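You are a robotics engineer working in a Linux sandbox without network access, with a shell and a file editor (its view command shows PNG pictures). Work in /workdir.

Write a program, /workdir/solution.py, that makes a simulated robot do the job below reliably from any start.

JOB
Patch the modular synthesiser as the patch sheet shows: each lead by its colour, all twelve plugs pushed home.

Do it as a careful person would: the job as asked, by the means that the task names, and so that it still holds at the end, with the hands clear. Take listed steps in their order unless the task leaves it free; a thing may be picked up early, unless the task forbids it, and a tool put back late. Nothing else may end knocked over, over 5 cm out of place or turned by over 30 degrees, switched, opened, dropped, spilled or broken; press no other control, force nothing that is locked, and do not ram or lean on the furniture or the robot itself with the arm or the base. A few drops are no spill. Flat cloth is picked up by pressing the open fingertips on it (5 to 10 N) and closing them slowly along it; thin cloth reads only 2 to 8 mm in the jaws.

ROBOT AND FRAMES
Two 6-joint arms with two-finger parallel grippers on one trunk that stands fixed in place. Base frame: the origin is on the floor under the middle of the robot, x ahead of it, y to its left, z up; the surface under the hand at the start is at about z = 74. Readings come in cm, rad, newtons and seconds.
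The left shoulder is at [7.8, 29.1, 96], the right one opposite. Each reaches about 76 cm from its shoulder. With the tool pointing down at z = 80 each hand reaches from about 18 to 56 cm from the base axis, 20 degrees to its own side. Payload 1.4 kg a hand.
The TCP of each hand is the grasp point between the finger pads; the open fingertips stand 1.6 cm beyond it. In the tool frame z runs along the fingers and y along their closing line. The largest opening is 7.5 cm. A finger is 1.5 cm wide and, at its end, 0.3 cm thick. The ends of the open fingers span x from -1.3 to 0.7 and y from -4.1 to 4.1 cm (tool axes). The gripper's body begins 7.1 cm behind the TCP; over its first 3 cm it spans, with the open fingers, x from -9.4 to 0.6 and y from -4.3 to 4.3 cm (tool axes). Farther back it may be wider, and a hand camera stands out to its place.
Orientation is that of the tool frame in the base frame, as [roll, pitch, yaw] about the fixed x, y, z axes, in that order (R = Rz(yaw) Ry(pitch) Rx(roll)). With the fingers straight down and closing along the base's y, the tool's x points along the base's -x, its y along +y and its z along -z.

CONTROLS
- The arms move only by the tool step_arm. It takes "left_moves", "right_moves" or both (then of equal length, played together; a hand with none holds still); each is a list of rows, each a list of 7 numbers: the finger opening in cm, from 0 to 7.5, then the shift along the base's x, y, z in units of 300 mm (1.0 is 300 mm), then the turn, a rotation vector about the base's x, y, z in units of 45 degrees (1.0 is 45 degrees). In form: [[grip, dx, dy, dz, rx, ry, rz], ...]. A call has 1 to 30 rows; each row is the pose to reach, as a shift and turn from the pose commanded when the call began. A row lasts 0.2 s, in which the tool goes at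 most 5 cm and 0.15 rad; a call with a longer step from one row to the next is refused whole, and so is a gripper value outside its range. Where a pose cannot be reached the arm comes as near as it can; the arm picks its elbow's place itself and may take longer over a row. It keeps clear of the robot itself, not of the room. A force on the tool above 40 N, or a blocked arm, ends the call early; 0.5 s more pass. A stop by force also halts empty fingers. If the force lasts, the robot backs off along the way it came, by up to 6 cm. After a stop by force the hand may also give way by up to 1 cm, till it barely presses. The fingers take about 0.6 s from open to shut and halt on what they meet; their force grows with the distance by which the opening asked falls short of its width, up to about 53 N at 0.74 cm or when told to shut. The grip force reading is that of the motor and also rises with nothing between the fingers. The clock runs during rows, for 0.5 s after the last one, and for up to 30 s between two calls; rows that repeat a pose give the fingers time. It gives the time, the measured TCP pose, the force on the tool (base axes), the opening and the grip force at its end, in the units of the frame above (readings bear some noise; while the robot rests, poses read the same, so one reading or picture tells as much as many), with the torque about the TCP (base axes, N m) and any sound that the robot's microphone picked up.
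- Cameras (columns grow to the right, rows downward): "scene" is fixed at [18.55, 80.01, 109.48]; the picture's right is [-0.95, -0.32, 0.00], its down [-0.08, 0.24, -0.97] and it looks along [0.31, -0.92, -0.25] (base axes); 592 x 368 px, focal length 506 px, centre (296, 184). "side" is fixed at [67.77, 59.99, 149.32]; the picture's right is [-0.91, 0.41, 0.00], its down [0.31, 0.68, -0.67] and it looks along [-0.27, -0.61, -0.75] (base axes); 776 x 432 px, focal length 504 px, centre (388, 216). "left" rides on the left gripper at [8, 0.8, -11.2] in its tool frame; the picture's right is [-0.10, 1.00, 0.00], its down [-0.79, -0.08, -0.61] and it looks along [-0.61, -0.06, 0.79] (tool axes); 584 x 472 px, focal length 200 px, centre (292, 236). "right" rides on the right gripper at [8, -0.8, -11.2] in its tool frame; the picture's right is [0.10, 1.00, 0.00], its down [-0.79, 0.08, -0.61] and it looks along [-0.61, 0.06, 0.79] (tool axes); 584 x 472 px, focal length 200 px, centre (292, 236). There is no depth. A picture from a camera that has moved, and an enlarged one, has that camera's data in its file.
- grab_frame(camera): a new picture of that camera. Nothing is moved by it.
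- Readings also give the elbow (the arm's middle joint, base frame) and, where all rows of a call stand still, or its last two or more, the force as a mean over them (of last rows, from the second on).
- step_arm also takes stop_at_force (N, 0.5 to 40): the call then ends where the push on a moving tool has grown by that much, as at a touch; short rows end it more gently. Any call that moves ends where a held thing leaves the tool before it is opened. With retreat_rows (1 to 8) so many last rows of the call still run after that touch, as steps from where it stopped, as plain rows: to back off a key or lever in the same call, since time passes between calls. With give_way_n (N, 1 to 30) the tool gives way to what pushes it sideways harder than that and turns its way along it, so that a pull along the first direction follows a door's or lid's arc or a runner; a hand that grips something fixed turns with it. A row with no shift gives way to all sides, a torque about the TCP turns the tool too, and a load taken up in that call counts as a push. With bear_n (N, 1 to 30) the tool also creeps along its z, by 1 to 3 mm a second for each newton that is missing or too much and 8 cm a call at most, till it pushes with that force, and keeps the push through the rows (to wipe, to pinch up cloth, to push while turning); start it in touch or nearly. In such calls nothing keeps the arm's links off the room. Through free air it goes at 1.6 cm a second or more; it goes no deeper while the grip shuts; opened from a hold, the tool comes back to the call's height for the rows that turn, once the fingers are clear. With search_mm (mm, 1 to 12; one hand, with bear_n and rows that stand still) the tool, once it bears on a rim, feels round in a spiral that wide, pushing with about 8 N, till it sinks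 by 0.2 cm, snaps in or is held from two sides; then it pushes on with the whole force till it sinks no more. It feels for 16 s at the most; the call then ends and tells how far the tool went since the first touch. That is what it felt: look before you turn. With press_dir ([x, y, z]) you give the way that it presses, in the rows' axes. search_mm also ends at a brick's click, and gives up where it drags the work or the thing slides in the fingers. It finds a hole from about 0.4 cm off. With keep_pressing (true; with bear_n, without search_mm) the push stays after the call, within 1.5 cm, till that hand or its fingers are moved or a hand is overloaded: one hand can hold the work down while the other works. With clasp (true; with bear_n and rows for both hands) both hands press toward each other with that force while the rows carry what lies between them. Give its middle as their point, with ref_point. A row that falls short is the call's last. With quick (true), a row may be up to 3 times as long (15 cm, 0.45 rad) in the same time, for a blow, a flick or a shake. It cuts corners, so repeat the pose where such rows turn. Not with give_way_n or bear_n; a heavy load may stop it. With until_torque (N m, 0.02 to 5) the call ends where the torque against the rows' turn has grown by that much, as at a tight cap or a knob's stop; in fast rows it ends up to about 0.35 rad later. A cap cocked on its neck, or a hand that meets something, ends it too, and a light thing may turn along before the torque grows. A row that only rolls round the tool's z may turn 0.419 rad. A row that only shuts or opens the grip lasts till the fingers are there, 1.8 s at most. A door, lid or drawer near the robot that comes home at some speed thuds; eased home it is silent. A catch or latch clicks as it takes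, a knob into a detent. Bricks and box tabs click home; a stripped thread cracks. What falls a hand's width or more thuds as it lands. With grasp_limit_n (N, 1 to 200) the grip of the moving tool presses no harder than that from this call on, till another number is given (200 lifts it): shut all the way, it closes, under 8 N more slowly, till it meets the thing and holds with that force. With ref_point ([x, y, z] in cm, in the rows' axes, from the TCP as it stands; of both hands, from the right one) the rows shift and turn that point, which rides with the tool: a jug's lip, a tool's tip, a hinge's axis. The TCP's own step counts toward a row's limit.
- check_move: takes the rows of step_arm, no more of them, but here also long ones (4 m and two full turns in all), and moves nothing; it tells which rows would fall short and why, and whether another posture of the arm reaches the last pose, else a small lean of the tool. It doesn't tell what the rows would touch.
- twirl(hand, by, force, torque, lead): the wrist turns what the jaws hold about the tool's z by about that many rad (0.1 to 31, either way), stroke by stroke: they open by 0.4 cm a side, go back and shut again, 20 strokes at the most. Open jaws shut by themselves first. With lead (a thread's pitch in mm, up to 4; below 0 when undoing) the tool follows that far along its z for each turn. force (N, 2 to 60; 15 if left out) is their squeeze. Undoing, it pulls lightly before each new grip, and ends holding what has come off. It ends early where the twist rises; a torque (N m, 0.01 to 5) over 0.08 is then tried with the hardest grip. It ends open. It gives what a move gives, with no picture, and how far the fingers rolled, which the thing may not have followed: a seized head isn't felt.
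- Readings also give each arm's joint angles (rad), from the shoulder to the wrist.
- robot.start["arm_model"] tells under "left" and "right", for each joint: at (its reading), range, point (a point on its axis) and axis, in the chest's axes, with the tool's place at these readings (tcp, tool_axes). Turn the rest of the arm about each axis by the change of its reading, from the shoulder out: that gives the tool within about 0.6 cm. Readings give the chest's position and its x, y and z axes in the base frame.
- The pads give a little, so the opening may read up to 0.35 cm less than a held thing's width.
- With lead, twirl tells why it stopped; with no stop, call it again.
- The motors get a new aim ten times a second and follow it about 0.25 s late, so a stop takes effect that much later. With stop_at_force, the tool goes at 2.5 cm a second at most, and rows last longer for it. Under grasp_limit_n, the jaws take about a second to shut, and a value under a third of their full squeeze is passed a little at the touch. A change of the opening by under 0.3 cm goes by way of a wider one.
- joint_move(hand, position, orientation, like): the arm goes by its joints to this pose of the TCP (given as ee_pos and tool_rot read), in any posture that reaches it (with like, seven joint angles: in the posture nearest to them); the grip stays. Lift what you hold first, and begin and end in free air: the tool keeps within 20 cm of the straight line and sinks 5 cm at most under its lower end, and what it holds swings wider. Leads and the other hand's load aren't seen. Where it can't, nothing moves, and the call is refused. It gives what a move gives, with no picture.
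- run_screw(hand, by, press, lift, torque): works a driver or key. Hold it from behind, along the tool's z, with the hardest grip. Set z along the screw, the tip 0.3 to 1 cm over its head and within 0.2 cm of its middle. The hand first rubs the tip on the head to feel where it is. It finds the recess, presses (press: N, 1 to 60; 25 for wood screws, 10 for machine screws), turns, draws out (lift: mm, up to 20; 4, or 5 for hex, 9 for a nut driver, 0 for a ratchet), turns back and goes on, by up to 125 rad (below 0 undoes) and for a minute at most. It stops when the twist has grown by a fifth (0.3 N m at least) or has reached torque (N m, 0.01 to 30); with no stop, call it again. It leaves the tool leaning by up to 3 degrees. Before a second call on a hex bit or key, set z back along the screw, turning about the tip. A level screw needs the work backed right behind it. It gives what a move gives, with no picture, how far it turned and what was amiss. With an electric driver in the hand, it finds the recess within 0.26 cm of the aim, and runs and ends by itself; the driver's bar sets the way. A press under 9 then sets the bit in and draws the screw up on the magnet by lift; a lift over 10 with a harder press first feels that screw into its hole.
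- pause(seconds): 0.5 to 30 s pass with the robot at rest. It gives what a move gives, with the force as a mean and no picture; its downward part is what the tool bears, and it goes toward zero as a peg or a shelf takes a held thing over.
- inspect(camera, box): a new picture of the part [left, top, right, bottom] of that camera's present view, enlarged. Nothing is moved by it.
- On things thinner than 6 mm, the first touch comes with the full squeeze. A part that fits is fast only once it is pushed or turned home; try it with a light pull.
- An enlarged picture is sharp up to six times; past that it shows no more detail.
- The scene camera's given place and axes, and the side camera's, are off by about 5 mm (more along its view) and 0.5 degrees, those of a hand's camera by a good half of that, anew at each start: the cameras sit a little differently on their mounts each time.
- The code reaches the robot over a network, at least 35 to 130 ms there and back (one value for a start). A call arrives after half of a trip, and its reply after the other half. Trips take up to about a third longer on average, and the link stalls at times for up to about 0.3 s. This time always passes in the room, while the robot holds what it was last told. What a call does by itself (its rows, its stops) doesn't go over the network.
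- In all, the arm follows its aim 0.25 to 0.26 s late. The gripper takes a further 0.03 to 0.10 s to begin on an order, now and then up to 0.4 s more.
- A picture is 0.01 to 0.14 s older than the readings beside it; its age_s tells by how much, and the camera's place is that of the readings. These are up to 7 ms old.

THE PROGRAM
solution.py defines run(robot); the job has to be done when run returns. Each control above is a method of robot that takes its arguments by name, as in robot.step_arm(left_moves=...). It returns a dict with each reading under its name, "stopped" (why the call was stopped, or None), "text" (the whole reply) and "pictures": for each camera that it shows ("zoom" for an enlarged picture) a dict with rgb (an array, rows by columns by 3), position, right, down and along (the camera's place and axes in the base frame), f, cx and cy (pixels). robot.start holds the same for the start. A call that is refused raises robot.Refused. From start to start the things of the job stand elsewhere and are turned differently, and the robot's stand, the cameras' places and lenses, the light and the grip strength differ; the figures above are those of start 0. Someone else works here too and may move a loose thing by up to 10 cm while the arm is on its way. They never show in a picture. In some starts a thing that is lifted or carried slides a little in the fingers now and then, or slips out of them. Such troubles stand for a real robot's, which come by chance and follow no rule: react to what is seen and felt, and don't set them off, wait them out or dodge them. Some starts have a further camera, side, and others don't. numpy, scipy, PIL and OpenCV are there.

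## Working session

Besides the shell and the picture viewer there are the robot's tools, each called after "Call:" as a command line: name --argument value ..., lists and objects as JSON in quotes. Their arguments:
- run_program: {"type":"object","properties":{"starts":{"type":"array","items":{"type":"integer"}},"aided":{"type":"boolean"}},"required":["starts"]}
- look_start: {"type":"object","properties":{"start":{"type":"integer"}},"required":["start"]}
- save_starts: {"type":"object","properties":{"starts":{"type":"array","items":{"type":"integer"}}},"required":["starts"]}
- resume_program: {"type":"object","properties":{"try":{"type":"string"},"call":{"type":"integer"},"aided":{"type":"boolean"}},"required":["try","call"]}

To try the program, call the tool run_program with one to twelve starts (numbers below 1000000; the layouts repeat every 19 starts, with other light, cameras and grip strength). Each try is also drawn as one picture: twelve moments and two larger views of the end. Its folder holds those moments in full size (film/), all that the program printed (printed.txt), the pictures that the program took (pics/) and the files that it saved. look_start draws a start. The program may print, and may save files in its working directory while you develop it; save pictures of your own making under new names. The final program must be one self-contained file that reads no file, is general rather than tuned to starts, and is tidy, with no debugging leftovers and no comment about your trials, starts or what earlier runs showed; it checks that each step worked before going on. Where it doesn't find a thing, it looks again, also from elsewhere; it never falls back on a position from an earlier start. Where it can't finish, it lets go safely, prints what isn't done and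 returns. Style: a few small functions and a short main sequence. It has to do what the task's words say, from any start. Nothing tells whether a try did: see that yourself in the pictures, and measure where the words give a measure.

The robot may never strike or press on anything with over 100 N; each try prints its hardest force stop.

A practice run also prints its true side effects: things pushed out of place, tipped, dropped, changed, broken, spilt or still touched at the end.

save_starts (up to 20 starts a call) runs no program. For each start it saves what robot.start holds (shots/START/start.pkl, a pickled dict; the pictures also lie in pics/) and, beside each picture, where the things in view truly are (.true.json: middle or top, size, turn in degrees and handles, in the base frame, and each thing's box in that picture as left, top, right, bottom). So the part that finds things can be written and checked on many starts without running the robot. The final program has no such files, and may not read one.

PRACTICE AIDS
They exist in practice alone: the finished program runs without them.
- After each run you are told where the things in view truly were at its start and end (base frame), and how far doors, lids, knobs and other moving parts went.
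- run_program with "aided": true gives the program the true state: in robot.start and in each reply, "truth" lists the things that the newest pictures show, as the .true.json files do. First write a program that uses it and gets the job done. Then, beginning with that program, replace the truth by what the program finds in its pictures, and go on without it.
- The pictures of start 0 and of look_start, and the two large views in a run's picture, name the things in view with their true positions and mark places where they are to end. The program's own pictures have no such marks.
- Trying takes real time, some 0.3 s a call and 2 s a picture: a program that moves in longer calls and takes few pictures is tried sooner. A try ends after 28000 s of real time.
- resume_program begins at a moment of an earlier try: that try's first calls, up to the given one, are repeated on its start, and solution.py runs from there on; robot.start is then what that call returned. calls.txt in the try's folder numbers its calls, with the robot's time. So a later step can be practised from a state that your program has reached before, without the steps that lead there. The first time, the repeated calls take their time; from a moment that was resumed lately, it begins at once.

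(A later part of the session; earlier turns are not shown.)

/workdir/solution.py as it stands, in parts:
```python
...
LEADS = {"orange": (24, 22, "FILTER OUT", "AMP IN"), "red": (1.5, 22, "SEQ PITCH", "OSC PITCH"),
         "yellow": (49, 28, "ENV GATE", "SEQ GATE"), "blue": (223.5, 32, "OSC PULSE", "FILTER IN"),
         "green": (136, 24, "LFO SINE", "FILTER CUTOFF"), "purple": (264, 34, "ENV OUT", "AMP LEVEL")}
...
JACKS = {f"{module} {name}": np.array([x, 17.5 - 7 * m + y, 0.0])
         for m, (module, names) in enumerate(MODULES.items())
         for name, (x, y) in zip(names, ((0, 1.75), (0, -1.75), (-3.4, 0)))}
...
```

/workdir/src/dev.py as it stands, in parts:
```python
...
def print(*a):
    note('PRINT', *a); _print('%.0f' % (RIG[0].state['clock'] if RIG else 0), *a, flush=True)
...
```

Call:
run_program --starts '[399,401,402,404,405,407,408,410,411,413,415,417]'

```text
start 399: the program ran to its end; ended at 1346 s after 838 calls; force stops 0; side effects: none; picture: runs/038_start399/film.png
truly, at the start (base frame, cm): red patch lead middle [33.1, 4.4, 74.3]; red plug middle [33.0, 17.6, 74.6], turned 1.0 degrees; red plug middle [33.1, -8.8, 74.6], turned 180.0 degrees; yellow patch lead middle [36.3, -0.7, 74.3]; yellow plug middle [37.4, 15.4, 74.6], turned 176.0 degrees; yellow plug middle [35.4, -16.9, 74.6], turned -3.0 degrees; blue patch lead middle [39.9, 3.8, 74.3]; blue plug middle [39.6, 22.0, 74.6], turned -179.0 degrees; blue plug middle [40.4, -14.4, 74.6], turned 2.0 degrees; green patch lead middle [70.3, 8.0, 74.3]; green plug middle [70.2, 22.2, 74.6], turned 0.0 degrees; green plug middle [70.2, -6.2, 74.6], turned 180.0 degrees; purple patch lead middle [44.5, 6.1, 74.3]; purple plug middle [44.9, 25.3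, 74.6], turned 177.0 degrees; purple plug middle [44.1, -13.0, 74.6], turned 0.0 degrees; orange patch lead middle [65.2, 2.6, 74.3]
truly, at the end (base frame, cm): red patch lead middle [54.4, 22.9, 87.2]; red plug middle [53.8, 23.8, 80.0], turned 45.0 degrees; red plug middle [53.8, 20.2, 80.0], turned -154.0 degrees; yellow patch lead middle [53.4, 18.6, 88.3]; yellow plug middle [50.4, 25.5, 80.0], turned -2.0 degrees; yellow plug middle [53.9, 13.2, 80.0], turned 135.0 degrees; blue patch lead middle [54.6, 9.0, 88.8]; blue plug middle [53.8, 16.8, 80.0], turned 66.0 degrees; blue plug middle [54.0, -0.8, 80.0], turned 169.0 degrees; green patch lead middle [51.6, 0.1, 83.3]; green plug middle [50.5, 4.5, 80.0], turned 79.0 degrees; green plug middle [50.6, -2.5, 80.0], turned -179.0 degrees; purple patch lead middle [51.6, 0.7, 89.0]; purple plug middle [50.5, 11.5, 80.0], turned 1.0 degrees; purple plug middle [50.7, -9.5, 80.0], turned 129.0 degrees; orange patch lead middle [54.9, -7.7, 86.9]
Trouble: the right arm stopped on its way: it fell behind its aim
Trouble: the jaws didn't close on the plug alone
Trouble: the jaws didn't close on the plug alone
Trouble: the jaws didn't close on the plug alone
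Trouble: the jaws didn't close on the plug alone
Trouble: the jaws didn't close on the plug alone
Trouble: the green plug isn't seen to sit well in the jaws
All twelve plugs are home.

start 401: the program ran to its end; ended at 805 s after 550 calls; force stops 0; side effects: none; picture: runs/038_start401/film.png
truly, at the start (base frame, cm): red patch lead middle [33.9, 19.8, 74.3]; red plug middle [24.5, 29.1, 74.6], turned 46.0 degrees; red plug middle [43.2, 10.5, 74.6], turned -135.0 degrees; yellow patch lead middle [32.3, 27.0, 74.3]; yellow plug middle [21.1, 38.7, 74.6], turned -136.0 degrees; yellow plug middle [43.6, 15.4, 74.6], turned 44.0 degrees; blue patch lead middle [34.9, 29.2, 74.3]; blue plug middle [22.1, 42.1, 74.6], turned -135.0 degrees; blue plug middle [47.9, 16.3, 74.6], turned 45.0 degrees; green patch lead middle [54.6, 51.8, 74.3]; green plug middle [44.5, 61.8, 74.6], turned 45.0 degrees; green plug middle [64.6, 41.7, 74.6], turned -135.0 degrees; purple patch lead middle [37.5, 30.8, 74.3]; purple plug middle [23.9, 44.4, 74.6], turned -136.0 degrees; purple plug middle [51.1, 17.3, 74.6], turned 46.0 degrees; orange patch lead middle [54.0, 48.2, 74.3]
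truly, at the end (base frame, cm): red patch lead middle [39.8, 47.1, 86.3]; red plug middle [36.7, 49.9, 80.0], turned 62.0 degrees; red plug middle [39.0, 47.3, 80.0], turned -168.0 degrees; yellow patch lead middle [40.1, 46.6, 88.0]; yellow plug middle [33.0, 49.0, 80.0], turned 72.0 degrees; yellow plug middle [43.6, 42.0, 80.0], turned 161.0 degrees; blue patch lead middle [51.1, 37.6, 84.3]; blue plug middle [41.3, 44.6, 80.1], turned -57.0 degrees; blue plug middle [52.8, 31.5, 80.0], turned -86.0 degrees; green patch lead middle [50.1, 29.9, 87.7]; green plug middle [46.8, 33.2, 80.1], turned -47.0 degrees; green plug middle [51.4, 27.9, 80.0], turned -66.0 degrees; purple patch lead middle [49.8, 31.0, 89.0]; purple plug middle [42.1, 38.4, 80.0], turned 53.0 degrees; purple plug middle [55.9, 22.6, 80.0], turned 171.0 degrees; orange patch lead middle [56.6, 30.9, 84.0]
Trouble: the red plug isn't seen to sit well in the jaws
All twelve plugs are home.

start 402: the program ran to its end; ended at 782 s after 519 calls; force stops 0; side effects: none; picture: runs/038_start402/film.png
truly, at the start (base frame, cm): red patch lead middle [28.6, -10.2, 74.3]; red plug middle [28.5, 3.0, 74.6], turned 0.0 degrees; red plug middle [28.5, -23.4, 74.6], turned 180.0 degrees; yellow patch lead middle [31.3, -6.5, 74.3]; yellow plug middle [30.7, 9.7, 74.6], turned -178.0 degrees; yellow plug middle [32.1, -22.7, 74.6], turned 3.0 degrees; blue patch lead middle [35.3, -9.1, 74.3]; blue plug middle [35.4, 9.1, 74.6], turned 180.0 degrees; blue plug middle [35.4, -27.3, 74.6], turned 0.0 degrees; green patch lead middle [66.3, -11.9, 74.3]; green plug middle [66.7, 2.3, 74.6], turned -2.0 degrees; green plug middle [65.7, -26.1, 74.6], turned 178.0 degrees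; purple patch lead middle [40.8, -11.1, 74.3]; purple plug middle [41.8, 8.1, 74.6], turned 176.0 degrees; purple plug middle [39.9, -30.3, 74.6], turned -2.0 degrees; orange patch lead middle [62.6, -5.6, 74.3]
truly, at the end (base frame, cm): red patch lead middle [50.7, 8.6, 87.3]; red plug middle [50.3, 9.6, 80.0], turned 55.0 degrees; red plug middle [50.4, 6.1, 80.0], turned 177.0 degrees; yellow patch lead middle [49.7, 4.4, 88.4]; yellow plug middle [46.9, 11.3, 80.0], turned -9.0 degrees; yellow plug middle [50.4, -0.9, 80.0], turned 147.0 degrees; blue patch lead middle [51.0, -5.6, 89.0]; blue plug middle [50.4, 2.6, 80.0], turned 67.0 degrees; blue plug middle [50.5, -14.9, 80.0], turned 168.0 degrees; green patch lead middle [47.7, -11.7, 87.6]; green plug middle [47.1, -9.7, 80.0], turned -78.0 degrees; green plug middle [47.1, -16.7, 80.0], turned -57.0 degrees; purple patch lead middle [47.9, -12.4, 89.0]; purple plug middle [47.0, -2.7, 80.1], turned 52.0 degrees; purple plug middle [47.2, -23.7, 80.1], turned -174.0 degrees; orange patch lead middle [51.0, -18.5, 87.1]
All twelve plugs are home.

start 404: the program ran to its end; ended at 827 s after 553 calls; force stops 0; side effects: none; picture: runs/038_start404/film.png
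truly, at the start (base frame, cm): red patch lead middle [33.0, -2.0, 74.3]; red plug middle [33.1, 11.2, 74.6], turned 0.0 degrees; red plug middle [32.8, -15.2, 74.6], turned 179.0 degrees; yellow patch lead middle [36.0, 1.4, 74.3]; yellow plug middle [35.9, 17.6, 74.6], turned -179.0 degrees; yellow plug middle [36.4, -14.8, 74.6], turned 1.0 degrees; blue patch lead middle [38.6, -4.7, 74.3]; blue plug middle [39.7, 13.5, 74.6], turned 176.0 degrees; blue plug middle [37.7, -22.9, 74.6], turned -3.0 degrees; green patch lead middle [65.1, -11.6, 74.5]; green plug middle [67.9, -25.5, 74.6], turned -171.0 degrees; purple patch lead middle [42.8, -7.5, 74.3]; purple plug middle [42.7, 11.7, 74.6], turned 179.0 degrees; purple plug middle [42.9, -26.7, 74.6], turned 1.0 degrees; orange patch lead middle [65.0, 3.0, 74.3]; orange plug middle [66.3, 16.1, 74.6], turned -5.0 degrees
truly, at the end (base frame, cm): red patch lead middle [52.4, 10.4, 86.9]; red plug middle [51.8, 14.0, 80.0], turned -6.0 degrees; red plug middle [51.9, 10.4, 80.0], turned 144.0 degrees; yellow patch lead middle [51.5, 8.9, 88.3]; yellow plug middle [48.4, 15.7, 80.1], turned 0.0 degrees; yellow plug middle [51.9, 3.5, 80.0], turned 115.0 degrees; blue patch lead middle [52.6, -2.5, 89.0]; blue plug middle [51.9, 7.0, 80.0], turned 1.0 degrees; blue plug middle [52.1, -10.5, 80.0], turned 103.0 degrees; green patch lead middle [50.5, -10.5, 85.7]; green plug middle [48.6, -5.3, 80.0], turned 55.0 degrees; green plug middle [48.7, -12.3, 80.1], turned 100.0 degrees; purple patch lead middle [50.9, -7.9, 88.3]; purple plug middle [48.5, 1.7, 80.0], turned 60.0 degrees; purple plug middle [48.8, -19.3, 80.0], turned -169.0 degrees; orange patch lead middle [53.6, -14.6, 87.0]
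Trouble: the jaws didn't close on the plug alone
All twelve plugs are home.

start 405: the program ran to its end; ended at 978 s after 623 calls; force stops 0; side effects: none; picture: runs/038_start405/film.png
truly, at the start (base frame, cm): red patch lead middle [33.9, -13.9, 74.3]; red plug middle [33.7, -0.7, 74.6], turned 1.0 degrees; red plug middle [33.9, -27.1, 74.6], turned 180.0 degrees; yellow patch lead middle [37.3, -7.0, 74.3]; yellow plug middle [37.4, 9.2, 74.6], turned 180.0 degrees; yellow plug middle [37.4, -23.2, 74.6], turned 0.0 degrees; blue patch lead middle [40.3, -9.1, 74.3]; blue plug middle [40.4, 9.1, 74.6], turned 180.0 degrees; blue plug middle [40.4, -27.3, 74.6], turned 0.0 degrees; green patch lead middle [72.3, -17.6, 74.3]; green plug middle [71.4, -3.4, 74.6], turned 4.0 degrees; green plug middle [72.9, -31.8, 74.6], turned -177.0 degrees; purple patch lead middle [43.3, -9.7, 74.3]; purple plug middle [43.3, 9.5, 74.6], turned 179.0 degrees; purple plug middle [43.3, -28.9, 74.6], turned 1.0 degrees; orange patch lead middle [67.9, -11.2, 74.3]
truly, at the end (base frame, cm): red patch lead middle [55.4, 5.1, 87.3]; red plug middle [54.8, 6.1, 80.0], turned 59.0 degrees; red plug middle [54.5, 2.6, 80.0], turned 159.0 degrees; yellow patch lead middle [53.6, 1.0, 88.4]; yellow plug middle [51.6, 8.1, 80.0], turned -3.0 degrees; yellow plug middle [53.9, -4.4, 80.0], turned 141.0 degrees; blue patch lead middle [54.0, -8.8, 88.9]; blue plug middle [54.2, -0.9, 80.0], turned 74.0 degrees; blue plug middle [52.7, -18.3, 80.0], turned 160.0 degrees; green patch lead middle [50.3, -16.3, 87.5]; green plug middle [49.1, -19.8, 80.1], turned -153.0 degrees; green plug middle [49.7, -12.8, 80.1], turned -47.0 degrees; purple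 patch lead middle [50.4, -16.9, 89.0]; purple plug middle [50.3, -5.8, 80.0], turned 7.0 degrees; purple plug middle [48.5, -26.8, 80.1], turned 113.0 degrees; orange patch lead middle [52.8, -21.8, 87.0]
Trouble: the right arm stopped on its way: it fell behind its aim
All twelve plugs are home.

start 407: the program ran to its end; ended at 758 s after 493 calls; force stops 0; side effects: none; picture: runs/038_start407/film.png
truly, at the start (base frame, cm): red patch lead middle [34.4, -4.2, 74.3]; red plug middle [34.5, 9.0, 74.6], turned 0.0 degrees; red plug middle [34.2, -17.4, 74.6], turned 179.0 degrees; yellow patch lead middle [37.3, -7.0, 74.3]; yellow plug middle [37.4, 9.2, 74.6], turned 180.0 degrees; yellow plug middle [37.4, -23.2, 74.6], turned 0.0 degrees; blue patch lead middle [40.3, -9.1, 74.3]; blue plug middle [40.4, 9.1, 74.6], turned 180.0 degrees; blue plug middle [40.4, -27.3, 74.6], turned 0.0 degrees; green patch lead middle [71.8, -5.8, 74.3]; green plug middle [72.5, 8.3, 74.6], turned -3.0 degrees; green plug middle [70.9, -20.0, 74.6], turned 176.0 degrees; purple patch lead middle [43.3, -9.7, 74.3]; purple plug middle [43.3, 9.5, 74.6], turned 179.0 degrees; purple plug middle [43.3, -28.9, 74.6], turned 1.0 degrees; orange patch lead middle [69.0, -13.4, 74.3]
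truly, at the end (base frame, cm): red patch lead middle [54.0, 4.9, 87.3]; red plug middle [53.3, 5.6, 80.0], turned 48.0 degrees; red plug middle [53.1, 2.1, 80.0], turned -178.0 degrees; yellow patch lead middle [52.3, 0.6, 88.4]; yellow plug middle [50.0, 7.5, 80.0], turned -7.0 degrees; yellow plug middle [52.8, -4.9, 80.0], turned 145.0 degrees; blue patch lead middle [53.2, -9.3, 88.9]; blue plug middle [53.0, -1.4, 80.0], turned 85.0 degrees; blue plug middle [52.2, -18.9, 80.0], turned 162.0 degrees; green patch lead middle [49.7, -16.8, 87.8]; green plug middle [49.0, -13.5, 80.0], turned -70.0 degrees; green plug middle [48.7, -20.5, 80.0], turned -112.0 degrees; purple patch lead middle [49.3, -16.1, 88.8]; purple plug middle [48.5, -27.5, 80.0], turned -32.0 degrees; purple plug middle [49.4, -6.5, 80.0], turned -38.0 degrees; orange patch lead middle [53.3, -22.8, 87.0]
All twelve plugs are home.

start 408: the program ran to its end; ended at 1004 s after 638 calls; force stops 0; side effects: none; picture: runs/038_start408/film.png
truly, at the start (base frame, cm): red patch lead middle [33.5, -11.8, 74.3]; red plug middle [34.0, 1.4, 74.6], turned -2.0 degrees; red plug middle [32.8, -25.0, 74.6], turned 177.0 degrees; yellow patch lead middle [36.5, -0.2, 74.3]; yellow plug middle [36.3, 16.0, 74.6], turned -179.0 degrees; yellow plug middle [36.9, -16.4, 74.6], turned 2.0 degrees; blue patch lead middle [40.3, -4.1, 74.3]; blue plug middle [40.4, 14.1, 74.6], turned 180.0 degrees; blue plug middle [40.4, -22.3, 74.6], turned 0.0 degrees; green patch lead middle [69.7, -12.5, 74.3]; green plug middle [69.6, 1.7, 74.6], turned 1.0 degrees; green plug middle [69.7, -26.7, 74.6], turned 180.0 degrees; purple patch lead middle [44.3, -3.1, 74.3]; purple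 plug middle [45.1, 16.1, 74.6], turned 176.0 degrees; purple plug middle [43.6, -22.2, 74.6], turned -1.0 degrees; orange patch lead middle [67.3, -1.3, 74.3]
truly, at the end (base frame, cm): red patch lead middle [52.5, 10.8, 87.0]; red plug middle [53.5, 13.1, 80.0], turned 6.0 degrees; red plug middle [53.8, 9.6, 80.0], turned 173.0 degrees; yellow patch lead middle [53.6, 10.0, 88.1]; yellow plug middle [50.0, 14.6, 80.0], turned 72.0 degrees; yellow plug middle [54.2, 2.6, 80.0], turned -176.0 degrees; blue patch lead middle [55.6, -1.8, 88.9]; blue plug middle [54.0, 6.1, 80.0], turned 68.0 degrees; blue plug middle [55.1, -11.3, 80.0], turned 176.0 degrees; green patch lead middle [50.3, -9.4, 87.6]; green plug middle [51.4, -6.3, 80.0], turned -105.0 degrees; green plug middle [51.8, -13.3, 80.0], turned -57.0 degrees; purple patch lead middle [52.6, -10.2, 89.0]; purple plug middle [50.9, 0.7, 80.0], turned 3.0 degrees; purple plug middle [52.2, -20.3, 80.0], turned 143.0 degrees; orange patch lead middle [56.8, -16.1, 87.3]
Trouble: the jaws didn't close on the plug alone
Trouble: the red plug isn't seen to sit well in the jaws
Trouble: the jaws didn't close on the plug alone
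All twelve plugs are home.

start 410: the program ran to its end; ended at 764 s after 480 calls; force stops 0; side effects: none; picture: runs/038_start410/film.png
truly, at the start (base frame, cm): red patch lead middle [32.5, -15.3, 74.3]; red plug middle [32.4, -2.1, 74.6], turned 0.0 degrees; red plug middle [32.4, -28.5, 74.6], turned 180.0 degrees; yellow patch lead middle [34.8, -10.8, 74.3]; yellow plug middle [34.0, 5.4, 74.6], turned -177.0 degrees; yellow plug middle [34.4, -26.9, 74.6], turned -7.0 degrees; blue patch lead middle [37.8, -17.2, 74.3]; blue plug middle [39.5, 0.9, 74.6], turned 174.0 degrees; blue plug middle [36.2, -35.4, 74.6], turned -8.0 degrees; green patch lead middle [70.3, -12.0, 74.3]; green plug middle [70.2, 2.2, 74.6], turned 0.0 degrees; green plug middle [70.2, -26.2, 74.6], turned 180.0 degrees; purple patch lead middle [41.9, -11.4, 74.3]; purple plug middle [42.2, 7.8, 74.6], turned 178.0 degrees; purple plug middle [41.7, -30.6, 74.6], turned 0.0 degrees; orange patch lead middle [67.3, -14.1, 74.3]
truly, at the end (base frame, cm): red patch lead middle [56.0, -2.3, 87.2]; red plug middle [56.0, -1.2, 80.0], turned 75.0 degrees; red plug middle [55.6, -4.7, 80.0], turned 172.0 degrees; yellow patch lead middle [54.8, -6.5, 88.2]; yellow plug middle [52.8, 0.9, 80.0], turned -11.0 degrees; yellow plug middle [54.8, -11.6, 80.0], turned 97.0 degrees; blue patch lead middle [54.9, -16.1, 88.9]; blue plug middle [55.2, -8.2, 80.0], turned 77.0 degrees; blue plug middle [53.3, -25.6, 80.0], turned 167.0 degrees; green patch lead middle [51.2, -21.1, 86.5]; green plug middle [50.5, -19.9, 80.1], turned -17.0 degrees; green plug middle [49.7, -26.9, 80.1], turned -121.0 degrees; purple patch lead middle [51.0, -22.6, 88.9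]; purple plug middle [51.2, -13.0, 80.0], turned 47.0 degrees; purple plug middle [48.9, -33.9, 80.0], turned 172.0 degrees; orange patch lead middle [53.3, -29.2, 87.1]
All twelve plugs are home.

start 411: the program ran to its end; ended at 854 s after 559 calls; force stops 0; side effects: none; picture: runs/038_start411/film.png
truly, at the start (base frame, cm): red patch lead middle [32.9, -10.4, 74.3]; red plug middle [32.7, 2.8, 74.6], turned 1.0 degrees; red plug middle [33.0, -23.5, 74.6], turned -180.0 degrees; yellow patch lead middle [36.9, -3.5, 74.3]; yellow plug middle [37.2, 12.7, 74.6], turned 179.0 degrees; yellow plug middle [36.8, -19.7, 74.6], turned 0.0 degrees; blue patch lead middle [40.3, -4.1, 74.3]; blue plug middle [40.4, 14.1, 74.6], turned 180.0 degrees; blue plug middle [40.4, -22.3, 74.6], turned 0.0 degrees; green patch lead middle [71.4, -0.1, 74.3]; green plug middle [71.8, 14.1, 74.6], turned -1.0 degrees; green plug middle [71.0, -14.3, 74.6], turned 178.0 degrees; purple patch lead middle [43.3, -4.7, 74.3]; purple plug middle [43.3, 14.5, 74.6], turned 179.0 degrees; purple plug middle [43.3, -23.9, 74.6], turned 1.0 degrees; orange patch lead middle [67.9, 5.9, 74.3]
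truly, at the end (base frame, cm): red patch lead middle [54.0, 5.5, 86.9]; red plug middle [53.6, 9.1, 80.0], turned 1.0 degrees; red plug middle [53.5, 5.5, 80.0], turned 132.0 degrees; yellow patch lead middle [53.0, 4.0, 88.3]; yellow plug middle [50.3, 10.9, 80.0], turned -6.0 degrees; yellow plug middle [53.2, -1.4, 80.0], turned 97.0 degrees; blue patch lead middle [53.3, -7.4, 89.0]; blue plug middle [53.4, 2.1, 80.0], turned -5.0 degrees; blue plug middle [52.8, -15.4, 80.0], turned 114.0 degrees; green patch lead middle [49.4, -13.7, 87.9]; green plug middle [49.5, -10.0, 80.0], turned -83.0 degrees; green plug middle [49.3, -17.1, 80.1], turned -109.0 degrees; purple patch lead middle [49.8, -12.7, 89.0]; purple plug middle [49.8, -3.1, 80.0], turned 28.0 degrees; purple plug middle [49.1, -24.0, 80.1], turned -158.0 degrees; orange patch lead middle [53.9, -20.0, 87.2]
All twelve plugs are home.

start 413: the program ran to its end; ended at 1159 s after 763 calls; force stops 0; side effects: none; picture: runs/038_start413/film.png
truly, at the start (base frame, cm): red patch lead middle [34.0, -12.8, 74.3]; red plug middle [34.1, 0.4, 74.6], turned 0.0 degrees; red plug middle [33.7, -26.0, 74.6], turned 179.0 degrees; yellow patch lead middle [36.2, 4.3, 74.3]; yellow plug middle [35.6, 20.5, 74.6], turned -178.0 degrees; yellow plug middle [36.9, -11.9, 74.6], turned 3.0 degrees; blue patch lead middle [38.7, -4.5, 74.3]; blue plug middle [39.5, 13.7, 74.6], turned 178.0 degrees; blue plug middle [37.9, -22.7, 74.6], turned -2.0 degrees; green patch lead middle [70.7, 2.1, 74.3]; green plug middle [70.7, 16.3, 74.6], turned 0.0 degrees; green plug middle [70.6, -12.1, 74.6], turned 179.0 degrees; purple patch lead middle [41.4, 1.3, 74.3]; purple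 plug middle [40.1, 20.4, 74.6], turned -175.0 degrees; purple plug middle [42.9, -17.9, 74.6], turned 4.0 degrees; orange patch lead middle [66.3, 3.0, 74.3]
truly, at the end (base frame, cm): red patch lead middle [54.0, 9.4, 86.9]; red plug middle [53.7, 13.0, 80.1], turned -2.0 degrees; red plug middle [53.5, 9.5, 80.0], turned 118.0 degrees; yellow patch lead middle [52.7, 8.0, 88.4]; yellow plug middle [50.3, 14.9, 80.0], turned -17.0 degrees; yellow plug middle [53.3, 2.5, 80.0], turned 161.0 degrees; blue patch lead middle [53.7, -2.0, 88.9]; blue plug middle [53.4, 6.0, 80.0], turned 69.0 degrees; blue plug middle [52.9, -11.5, 80.0], turned 170.0 degrees; green patch lead middle [50.4, -8.5, 82.7]; green plug middle [49.4, -13.1, 80.1], turned -81.0 degrees; green plug middle [49.6, -6.1, 80.0], turned -62.0 degrees; purple patch lead middle [49.4, -10.0, 88.9]; purple plug middle [49.9, 0.9, 80.0], turned -177.0 degrees; purple plug middle [49.2, -20.1, 80.1], turned 33.0 degrees; orange patch lead middle [51.6, -18.4, 83.3]
Trouble: the jaws didn't close on the plug alone
Trouble: no loose orange plug is in view
Trouble: no loose orange plug is in view
Trouble: no loose orange plug is in view
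Trouble: no loose orange plug is in view
Trouble: no loose orange plug is in view
Trouble: no loose orange plug is in view
Trouble: the jaws didn't close on the plug alone
All twelve plugs are home.

start 415: the program ran to its end; ended at 838 s after 538 calls; force stops 0; side effects: none; picture: runs/038_start415/film.png
truly, at the start (base frame, cm): red patch lead middle [36.7, 17.5, 74.3]; red plug middle [27.4, 26.9, 74.6], turned 45.0 degrees; red plug middle [45.8, 8.0, 74.6], turned -136.0 degrees; yellow patch lead middle [37.2, 22.2, 74.3]; yellow plug middle [25.7, 33.5, 74.6], turned -135.0 degrees; yellow plug middle [48.9, 11.0, 74.6], turned 46.0 degrees; blue patch lead middle [42.9, 19.7, 74.3]; blue plug middle [30.4, 33.0, 74.6], turned -137.0 degrees; blue plug middle [55.4, 6.6, 74.6], turned 44.0 degrees; green patch lead middle [57.1, 49.8, 74.3]; green plug middle [47.1, 59.9, 74.6], turned 45.0 degrees; green plug middle [67.0, 39.6, 74.6], turned -136.0 degrees; purple patch lead middle [41.8, 25.6, 74.3]; purple plug middle [28.4, 39.4, 74.6], turned -137.0 degrees; purple plug middle [55.2, 11.8, 74.6], turned 45.0 degrees; orange patch lead middle [62.4, 39.0, 74.3]
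truly, at the end (base frame, cm): red patch lead middle [46.0, 38.0, 86.9]; red plug middle [43.3, 40.1, 80.0], turned 55.0 degrees; red plug middle [45.8, 37.6, 80.0], turned 165.0 degrees; yellow patch lead middle [46.5, 36.1, 88.4]; yellow plug middle [39.7, 38.9, 80.0], turned 41.0 degrees; yellow plug middle [50.8, 32.7, 80.0], turned -163.0 degrees; blue patch lead middle [55.1, 28.7, 89.0]; blue plug middle [48.3, 35.2, 80.0], turned 52.0 degrees; blue plug middle [60.7, 22.8, 80.0], turned 160.0 degrees; green patch lead middle [58.6, 20.2, 82.1]; green plug middle [59.5, 19.1, 80.0], turned -3.0 degrees; green plug middle [54.5, 24.1, 80.0], turned 0.0 degrees; purple patch lead middle [57.6, 22.4, 89.0]; purple plug middle [49.6, 29.0, 80.0], turned 61.0 degrees; purple plug middle [64.4, 14.2, 80.0], turned -161.0 degrees; orange patch lead middle [66.2, 18.2, 86.8]
Trouble: the jaws didn't close on the plug alone
All twelve plugs are home.

start 417: the program ran to its end; ended at 777 s after 539 calls; force stops 0; side effects: none; picture: runs/038_start417/film.png
truly, at the start (base frame, cm): red patch lead middle [34.8, -1.3, 74.3]; red plug middle [34.9, 11.9, 74.6], turned 0.0 degrees; red plug middle [34.4, -14.5, 74.6], turned 178.0 degrees; yellow patch lead middle [35.2, 12.3, 74.3]; yellow plug middle [33.2, 28.3, 74.6], turned -173.0 degrees; yellow plug middle [37.3, -3.8, 74.6], turned 8.0 degrees; blue patch lead middle [39.1, 6.0, 74.3]; blue plug middle [39.1, 24.2, 74.6], turned 180.0 degrees; blue plug middle [39.2, -12.2, 74.6], turned 1.0 degrees; green patch lead middle [69.0, 15.4, 74.3]; green plug middle [66.3, 29.4, 74.6], turned 13.0 degrees; green plug middle [70.5, 1.3, 74.6], turned -178.0 degrees; purple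 patch lead middle [43.5, 7.4, 74.3]; purple plug middle [43.7, 26.6, 74.6], turned 178.0 degrees; purple plug middle [43.3, -11.8, 74.6], turned 0.0 degrees; orange patch lead middle [68.5, -1.9, 74.3]
truly, at the end (base frame, cm): red patch lead middle [54.6, 20.4, 87.3]; red plug middle [54.2, 21.2, 80.0], turned 65.0 degrees; red plug middle [54.3, 17.7, 80.0], turned -176.0 degrees; yellow patch lead middle [54.0, 15.9, 88.2]; yellow plug middle [50.8, 22.9, 80.0], turned -3.0 degrees; yellow plug middle [54.5, 10.7, 80.0], turned 105.0 degrees; blue patch lead middle [55.0, 4.5, 88.9]; blue plug middle [54.4, 14.2, 80.0], turned 13.0 degrees; blue plug middle [54.8, -3.3, 80.0], turned 107.0 degrees; green patch lead middle [51.0, -3.7, 84.7]; green plug middle [51.5, -5.1, 80.0], turned 117.0 degrees; green plug middle [51.3, 1.8, 80.0], turned -29.0 degrees; purple patch lead middle [52.2, -0.8, 88.9]; purple plug middle [51.1, 8.9, 80.0], turned 65.0 degrees; purple plug middle [51.7, -12.1, 80.1], turned -179.0 degrees; orange patch lead middle [55.5, -6.8, 87.0]
Trouble: the left arm stopped on its way: it fell behind its aim
All twelve plugs are home.
```

```bash
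cd /workdir; cat dev/t126.py; OMP_NUM_THREADS=1 python3 dev/endheights.py 038 2>&1 | tail -30; cat dev/t127.py
```

```text
from t121 import *
from S import *
T={307:dict(red=[(50.4,9.6),(50.4,6.1)],yellow=[(47.0,11.3),(50.4,-0.9)],blue=[(50.4,2.6),(50.5,-14.9)],green=[(47.1,-9.7),(47.1,-16.7)],purple=[(47.0,-2.7),(47.1,-23.7)]),
328:dict(red=[(51.8,14.0),(51.8,10.4)],yellow=[(48.4,15.7),(51.9,3.5)],blue=[(51.9,7.0),(52.1,-10.5)],green=[(48.6,-5.3),(48.7,-12.3)],purple=[(48.5,1.7),(48.7,-19.3)]),
311:dict(red=[(32.6,53.6),(35.0,51.0)],yellow=[(28.9,52.6),(39.7,45.8)],blue=[(37.3,48.4),(49.0,35.4)],green=[(47.7,31.8),(43.0,37.0)],purple=[(38.3,42.2),(52.3,26.6)]),
316:dict(red=[(53.6,9.1),(53.5,5.5)],yellow=[(50.3,10.9),(53.3,-1.4)],blue=[(53.4,2.1),(52.8,-15.4)],green=[(49.6,-10.1),(49.3,-17.1)],purple=[(49.8,-3.1),(49.1,-24.1)]),
317:dict(red=[(38.1,42.9),(40.7,40.6)],yellow=[(34.5,41.5),(46.0,36.0)],blue=[(43.4,38.3),(56.5,26.8)],green=[(50.3,27.7),(55.6,23.0)],purple=[(60.8,18.4),(45.0,32.3)]),
319:dict(red=[(53.3,7.8),(53.6,4.3)],yellow=[(49.8,9.2),(54.3,-2.7)],blue=[(54.0,0.8),(55.6,-16.6)],green=[(51.7,-11.7),(52.4,-18.7)],purple=[(51.0,-4.7),(53.0,-25.6)]),
321:dict(red=[(52.5,1.9),(52.4,-1.6)],yellow=[(49.1,3.7),(52.2,-8.6)],blue=[(52.3,-5.1),(51.9,-22.6)],green=[(48.6,-17.2),(48.5,-24.3)],purple=[(48.8,-10.3),(48.3,-31.3)]),
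304:dict(red=[(53.8,23.8),(53.8,20.2)],yellow=[(50.4,25.5),(53.8,13.2)],blue=[(53.8,16.7),(53.7,-0.8)],green=[(50.3,-2.5),(50.3,4.5)],purple=[(50.3,11.5),(50.3,-9.5)]),
325:dict(red=[(36.7,49.9),(39.0,47.3)],yellow=[(32.9,49.0),(43.6,42.0)],blue=[(41.3,44.6),(52.8,31.4)],green=[(46.8,33.2),(51.4,27.9)],purple=[(42.1,38.5),(55.9,22.6)]),
339:dict(red=[(43.3,40.1),(45.8,37.6)],yellow=[(39.7,38.9),(50.8,32.7)],blue=[(48.3,35.1),(60.7,22.8)],green=[(54.5,24.1),(59.5,19.1)],purple=[(49.6,29.0),(64.4,14.2)]),
308:dict(red=[(50.0,17.1),(50.2,13.6)],yellow=[(46.5,18.7),(50.5,6.6)],blue=[(50.4,10.1),(51.2,-7.4)],green=[(47.6,-2.3),(47.9,-9.3)],purple=[(47.2,4.7),(48.3,-16.3)]),
313:dict(red=[(53.5,13.1),(53.7,9.6)],yellow=[(50.0,14.7),(54.2,2.6)],blue=[(54.0,6.1),(55.1,-11.3)],green=[(51.3,-6.3),(51.8,-13.3)],purple=[(50.9,0.7),(52.2,-20.3)])}
for s,t in T.items():
    A=np.array([p for c in t for p in sorted(t[c],key=lambda p:-p[1])]); B=np.array([p for c in t for p in sorted((JACKS[j][:2] for j in LEADS[c][2:]),key=lambda p:-p[1])])
    a,b=(A-A.mean(0))@[1,1j],(B-B.mean(0))@[1,1j]; r=(a*b.conj()).sum(); r/=abs(r)
    print(s,'worst distance from its jack %.2f cm'%abs(a-r*b).max())
399 FILTER OUT [0.05] AMP IN [-0.0, 0.01] | others n 17 median 0.03 min -0.01 max 0.09
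401 FILTER OUT [-0.02, -0.04] AMP IN [0.0] | others n 12 median 0.03 min -0.00 max 0.08
402 FILTER OUT [0.02, 0.06] AMP IN [-0.01, -0.01, 0.11] | others n 14 median 0.04 min -0.01 max 0.08
404 FILTER OUT [0.18, -0.0] AMP IN [-0.01, -0.0, -0.01] | others n 19 median 0.03 min -0.01 max 0.07
405 FILTER OUT [-0.02, 0.02, 0.07] AMP IN [-0.01, -0.01, 0.05] | others n 17 median 0.03 min -0.01 max 0.11
407 FILTER OUT [0.05] AMP IN [0.01, -0.01, 0.04] | others n 22 median 0.03 min 0.00 max 0.07
408 FILTER OUT [0.01, 0.03, -0.02] AMP IN [0.02, -0.0, -0.02] | others n 18 median 0.03 min -0.02 max 0.06
410 FILTER OUT [0.03] AMP IN [-0.01, 0.06] | others n 15 median 0.02 min 0.00 max 0.11
411 FILTER OUT [0.01] AMP IN [0.01, -0.0, 0.01] | others n 14 median 0.03 min 0.00 max 0.12
413 FILTER OUT [-0.03] AMP IN [-0.01, -0.02] | others n 15 median 0.03 min 0.00 max 0.17
415 FILTER OUT [0.01] AMP IN [0.01, 0.03] | others n 14 median 0.01 min -0.02 max 0.05
417 FILTER OUT [0.05] AMP IN [0.01, 0.04] | others n 16 median 0.03 min 0.00 max 0.10
from t121 import *
from S import *
from PIL import ImageDraw
rows=[]
for start in (304,316,317):
    d=f'runs/036_start{start}'
    pics=sorted(glob.glob(d+'/pics/*.png'),key=num)
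    view=load([p for p in pics if 'scene' in p and num(p)>0][0]); zoom=load([p for p in pics if 'zoom' in p][0])
    rough=next(likely_synth_poses(view)); pic=replace(zoom,pose=rough.inverse()@zoom.pose)
    synth=zoom.pose@pic.pose.twisted(locate_camera(pic,placement_doubt(pic))[0]).inverse()
    tw=None; tiles=[]
    for p in pics[-22:]:
        pic=load(p); pic.pose=synth.inverse()@pic.pose
        if 'zoom' not in p:
            f=locate_camera(pic,spread(0.06,1.8)); tw=f[0] if f else None; at=pic.pose.p; continue
        if tw is None or norm(at-pic.pose.p)>0.3 or pic.pose.p[2]<9: continue
        pic.pose=pic.pose.twisted(tw); f=locate_camera(pic,spread(0.004,0.1))
        if f: pic.pose=pic.pose.twisted(f[0])
        J=JACKS['FILTER OUT']
        if not pic.shows(pic.pixels(np.array([J,J+2*Z])),10).all(): continue
        fit=fit_plug(pic,'orange',home_pose('FILTER OUT').shifted(0.2*Z),np.diag([0.03,0.03,0.03,0.08,0.08,0.35])**2)
        print(start,os.path.basename(p),'h %.2f'%(fit.plug.p[2]-FACE),'fit %.0f face %.1f'%(fit.fitting.sum(),fit.fitting[:6].sum()),pic.pose.p.round(0))
        c=pic.pixels(J[None]+1.2*Z)[0]; r=2.6*pic.scale(J); k=400/(2*r)
        im=Image.fromarray(pic.rgb).transform((400,400),Image.EXTENT,(*(c-r),*(c+r)),Image.BICUBIC); D=ImageDraw.Draw(im)
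        for q in (pic.pixels(plug_outline(home_pose('FILTER OUT'),pic.pose.p)[0])-c+r)*k: D.ellipse((*(q-1.5),*(q+1.5)),fill=(0,255,255))
        D.text((3,3),f'{start} {os.path.basename(p)}',fill=(255,0,255)); tiles.append(im)
    rows.append(tiles[-5:])
M=Image.new('RGB',(2000,1200))
for i,t in enumerate(rows):
    for j,im in enumerate(t): M.paste(im,(400*j,400*i))
M.save('tmp/s1.png')
```

View /workdir/runs/038_start413/film.png

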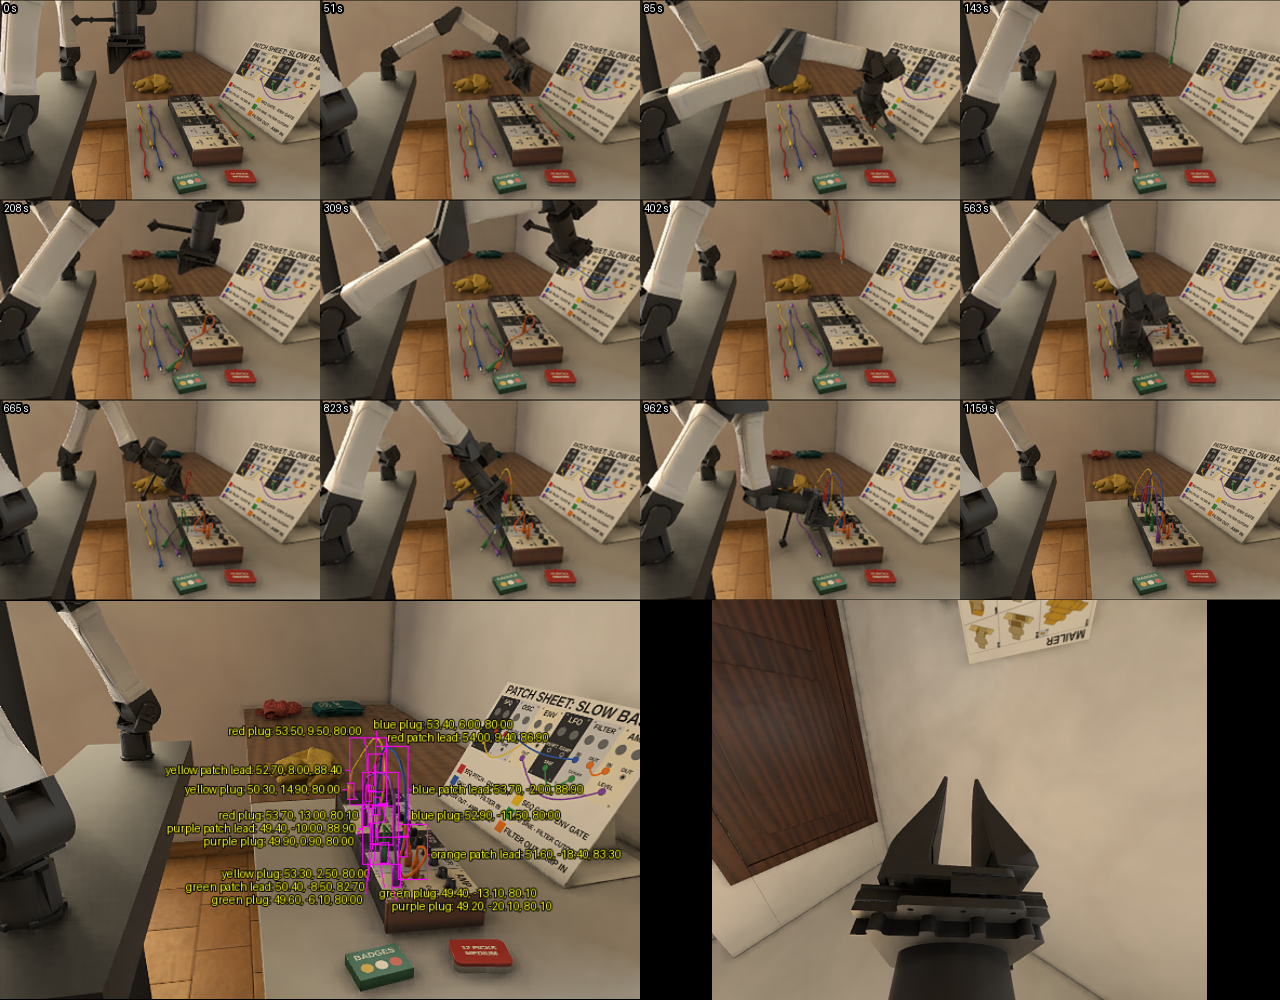

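```bash
cd /workdir; cmp solution.py old/final_038.py && echo same; cat > dev/t128.py <<'EOF'
from t121 import *
from S import *
T={399:dict(red=[(53.8,23.8),(53.8,20.2)],yellow=[(50.4,25.5),(53.9,13.2)],blue=[(53.8,16.8),(54.0,-0.8)],green=[(50.5,4.5),(50.6,-2.5)],purple=[(50.5,11.5),(50.7,-9.5)]),
401:dict(red=[(36.7,49.9),(39.0,47.3)],yellow=[(33.0,49.0),(43.6,42.0)],blue=[(41.3,44.6),(52.8,31.5)],green=[(46.8,33.2),(51.4,27.9)],purple=[(42.1,38.4),(55.9,22.6)]),
402:dict(red=[(50.3,9.6),(50.4,6.1)],yellow=[(46.9,11.3),(50.4,-0.9)],blue=[(50.4,2.6),(50.5,-14.9)],green=[(47.1,-9.7),(47.1,-16.7)],purple=[(47.0,-2.7),(47.2,-23.7)]),
404:dict(red=[(51.8,14.0),(51.9,10.4)],yellow=[(48.4,15.7),(51.9,3.5)],blue=[(51.9,7.0),(52.1,-10.5)],green=[(48.6,-5.3),(48.7,-12.3)],purple=[(48.5,1.7),(48.8,-19.3)]),
405:dict(red=[(54.8,6.1),(54.5,2.6)],yellow=[(51.6,8.1),(53.9,-4.4)],blue=[(54.2,-0.9),(52.7,-18.3)],green=[(49.1,-19.8),(49.7,-12.8)],purple=[(50.3,-5.8),(48.5,-26.8)]),
407:dict(red=[(53.3,5.6),(53.1,2.1)],yellow=[(50.0,7.5),(52.8,-4.9)],blue=[(53.0,-1.4),(52.2,-18.9)],green=[(49.0,-13.5),(48.7,-20.5)],purple=[(48.5,-27.5),(49.4,-6.5)]),
408:dict(red=[(53.5,13.1),(53.8,9.6)],yellow=[(50.0,14.6),(54.2,2.6)],blue=[(54.0,6.1),(55.1,-11.3)],green=[(51.4,-6.3),(51.8,-13.3)],purple=[(50.9,0.7),(52.2,-20.3)]),
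410:dict(red=[(56.0,-1.2),(55.6,-4.7)],yellow=[(52.8,0.9),(54.8,-11.6)],blue=[(55.2,-8.2),(53.3,-25.6)],green=[(50.5,-19.9),(49.7,-26.9)],purple=[(51.2,-13.0),(48.9,-33.9)]),
411:dict(red=[(53.6,9.1),(53.5,5.5)],yellow=[(50.3,10.9),(53.2,-1.4)],blue=[(53.4,2.1),(52.8,-15.4)],green=[(49.5,-10.0),(49.3,-17.1)],purple=[(49.8,-3.1),(49.1,-24.0)]),
413:dict(red=[(53.7,13.0),(53.5,9.5)],yellow=[(50.3,14.9),(53.3,2.5)],blue=[(53.4,6.0),(52.9,-11.5)],green=[(49.4,-13.1),(49.6,-6.1)],purple=[(49.9,0.9),(49.2,-20.1)]),
415:dict(red=[(43.3,40.1),(45.8,37.6)],yellow=[(39.7,38.9),(50.8,32.7)],blue=[(48.3,35.2),(60.7,22.8)],green=[(59.5,19.1),(54.5,24.1)],purple=[(49.6,29.0),(64.4,14.2)]),
417:dict(red=[(54.2,21.2),(54.3,17.7)],yellow=[(50.8,22.9),(54.5,10.7)],blue=[(54.4,14.2),(54.8,-3.3)],green=[(51.5,-5.1),(51.3,1.8)],purple=[(51.1,8.9),(51.7,-12.1)])}
for s,t in T.items():
    A=np.array([p for c in t for p in sorted(t[c],key=lambda p:-p[1])]); B=np.array([p for c in t for p in sorted((JACKS[j][:2] for j in LEADS[c][2:]),key=lambda p:-p[1])])
    a,b=(A-A.mean(0))@[1,1j],(B-B.mean(0))@[1,1j]; r=(a*b.conj()).sum(); r/=abs(r)
    print(s,'worst distance from its jack %.2f cm'%abs(a-r*b).max())
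EOF
OMP_NUM_THREADS=1 python3 dev/t128.py; sed -e "s/(304,316,317)/(404,413,399)/" -e "s/036_start/038_start/" dev/t127.py > dev/t129.py; SOL=old/final_038.py OMP_NUM_THREADS=1 python3 dev/t129.py; cat dev/seq.py; ls runs/038_start413 runs/038_start413/film
```

```text
same
399 worst distance from its jack 0.06 cm
401 worst distance from its jack 0.09 cm
402 worst distance from its jack 0.05 cm
404 worst distance from its jack 0.10 cm
405 worst distance from its jack 0.05 cm
407 worst distance from its jack 0.07 cm
408 worst distance from its jack 0.05 cm
410 worst distance from its jack 0.07 cm
411 worst distance from its jack 0.08 cm
413 worst distance from its jack 0.05 cm
415 worst distance from its jack 0.05 cm
417 worst distance from its jack 0.07 cm
404 566_zoom.png h 0.44 fit 11 face 0.0 [-23.  -1.  16.]
404 569_zoom.png h 0.14 fit 15 face 0.0 [-23.  -1.  16.]
404 572_zoom.png h 0.02 fit 21 face 5.7 [-18.  -8.  18.]
404 575_zoom.png h 0.18 fit 18 face 5.0 [-23. -12.  15.]
404 595_zoom.png h 0.15 fit 15 face 0.0 [-21.  -2.  17.]
404 598_zoom.png h 0.29 fit 14 face 0.0 [-21.  -2.  17.]
404 601_zoom.png h -0.00 fit 18 face 4.7 [-22. -13.  16.]
413 806_zoom.png h 1.26 fit 4 face 1.8 [-20.  -0.  17.]
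413 809_zoom.png h 1.23 fit 6 face 1.6 [-20.  -0.  17.]
413 812_zoom.png h -0.03 fit 12 face 2.4 [-21.  14.  20.]
399 885_zoom.png h 0.07 fit 14 face 0.0 [-21.  -0.  15.]
399 892_zoom.png h 0.05 fit 16 face 2.3 [-24.  -7.  15.]
import sys,glob,json
from PIL import Image, ImageDraw
d,lo,hi,kinds,out=sys.argv[1],int(sys.argv[2]),int(sys.argv[3]),sys.argv[4].split(','),sys.argv[5]
cols=int(sys.argv[6]) if len(sys.argv)>6 else 4
pics=sorted(glob.glob(d+'/pics/*.png'),key=lambda p:int(p.split('/')[-1].split('_')[0]))
pics=[p for p in pics if lo<=int(p.split('/')[-1].split('_')[0])<=hi and p.split('_')[-1][:-4] in kinds]
W=1920//cols; H=W*472//584
M=Image.new('RGB',(cols*W,H*((len(pics)+cols-1)//cols)))
for k,p in enumerate(pics):
    im=Image.open(p).convert('RGB'); im.thumbnail((W,H),Image.LANCZOS) if im.width>W else None
    if im.width<W: im=im.resize((W,im.height*W//im.width),Image.LANCZOS)
    ImageDraw.Draw(im).text((3,3),p.split('/')[-1]+' '+str([round(v) for v in json.load(open(p[:-4]+'.json'))['position']]),fill=(255,0,255))
    M.paste(im,((k%cols)*W,(k//cols)*H))
M.save(out); print(len(pics),M.size)
runs/038_start413:
calls.txt
film
film.png
pics
printed.txt
solution.py

runs/038_start413/film:
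00_0s.png
01_51s.png
02_85s.png
03_143s.png
04_208s.png
05_309s.png
06_402s.png
07_563s.png
08_665s.png
09_823s.png
10_962s.png
11_1159s.png
```

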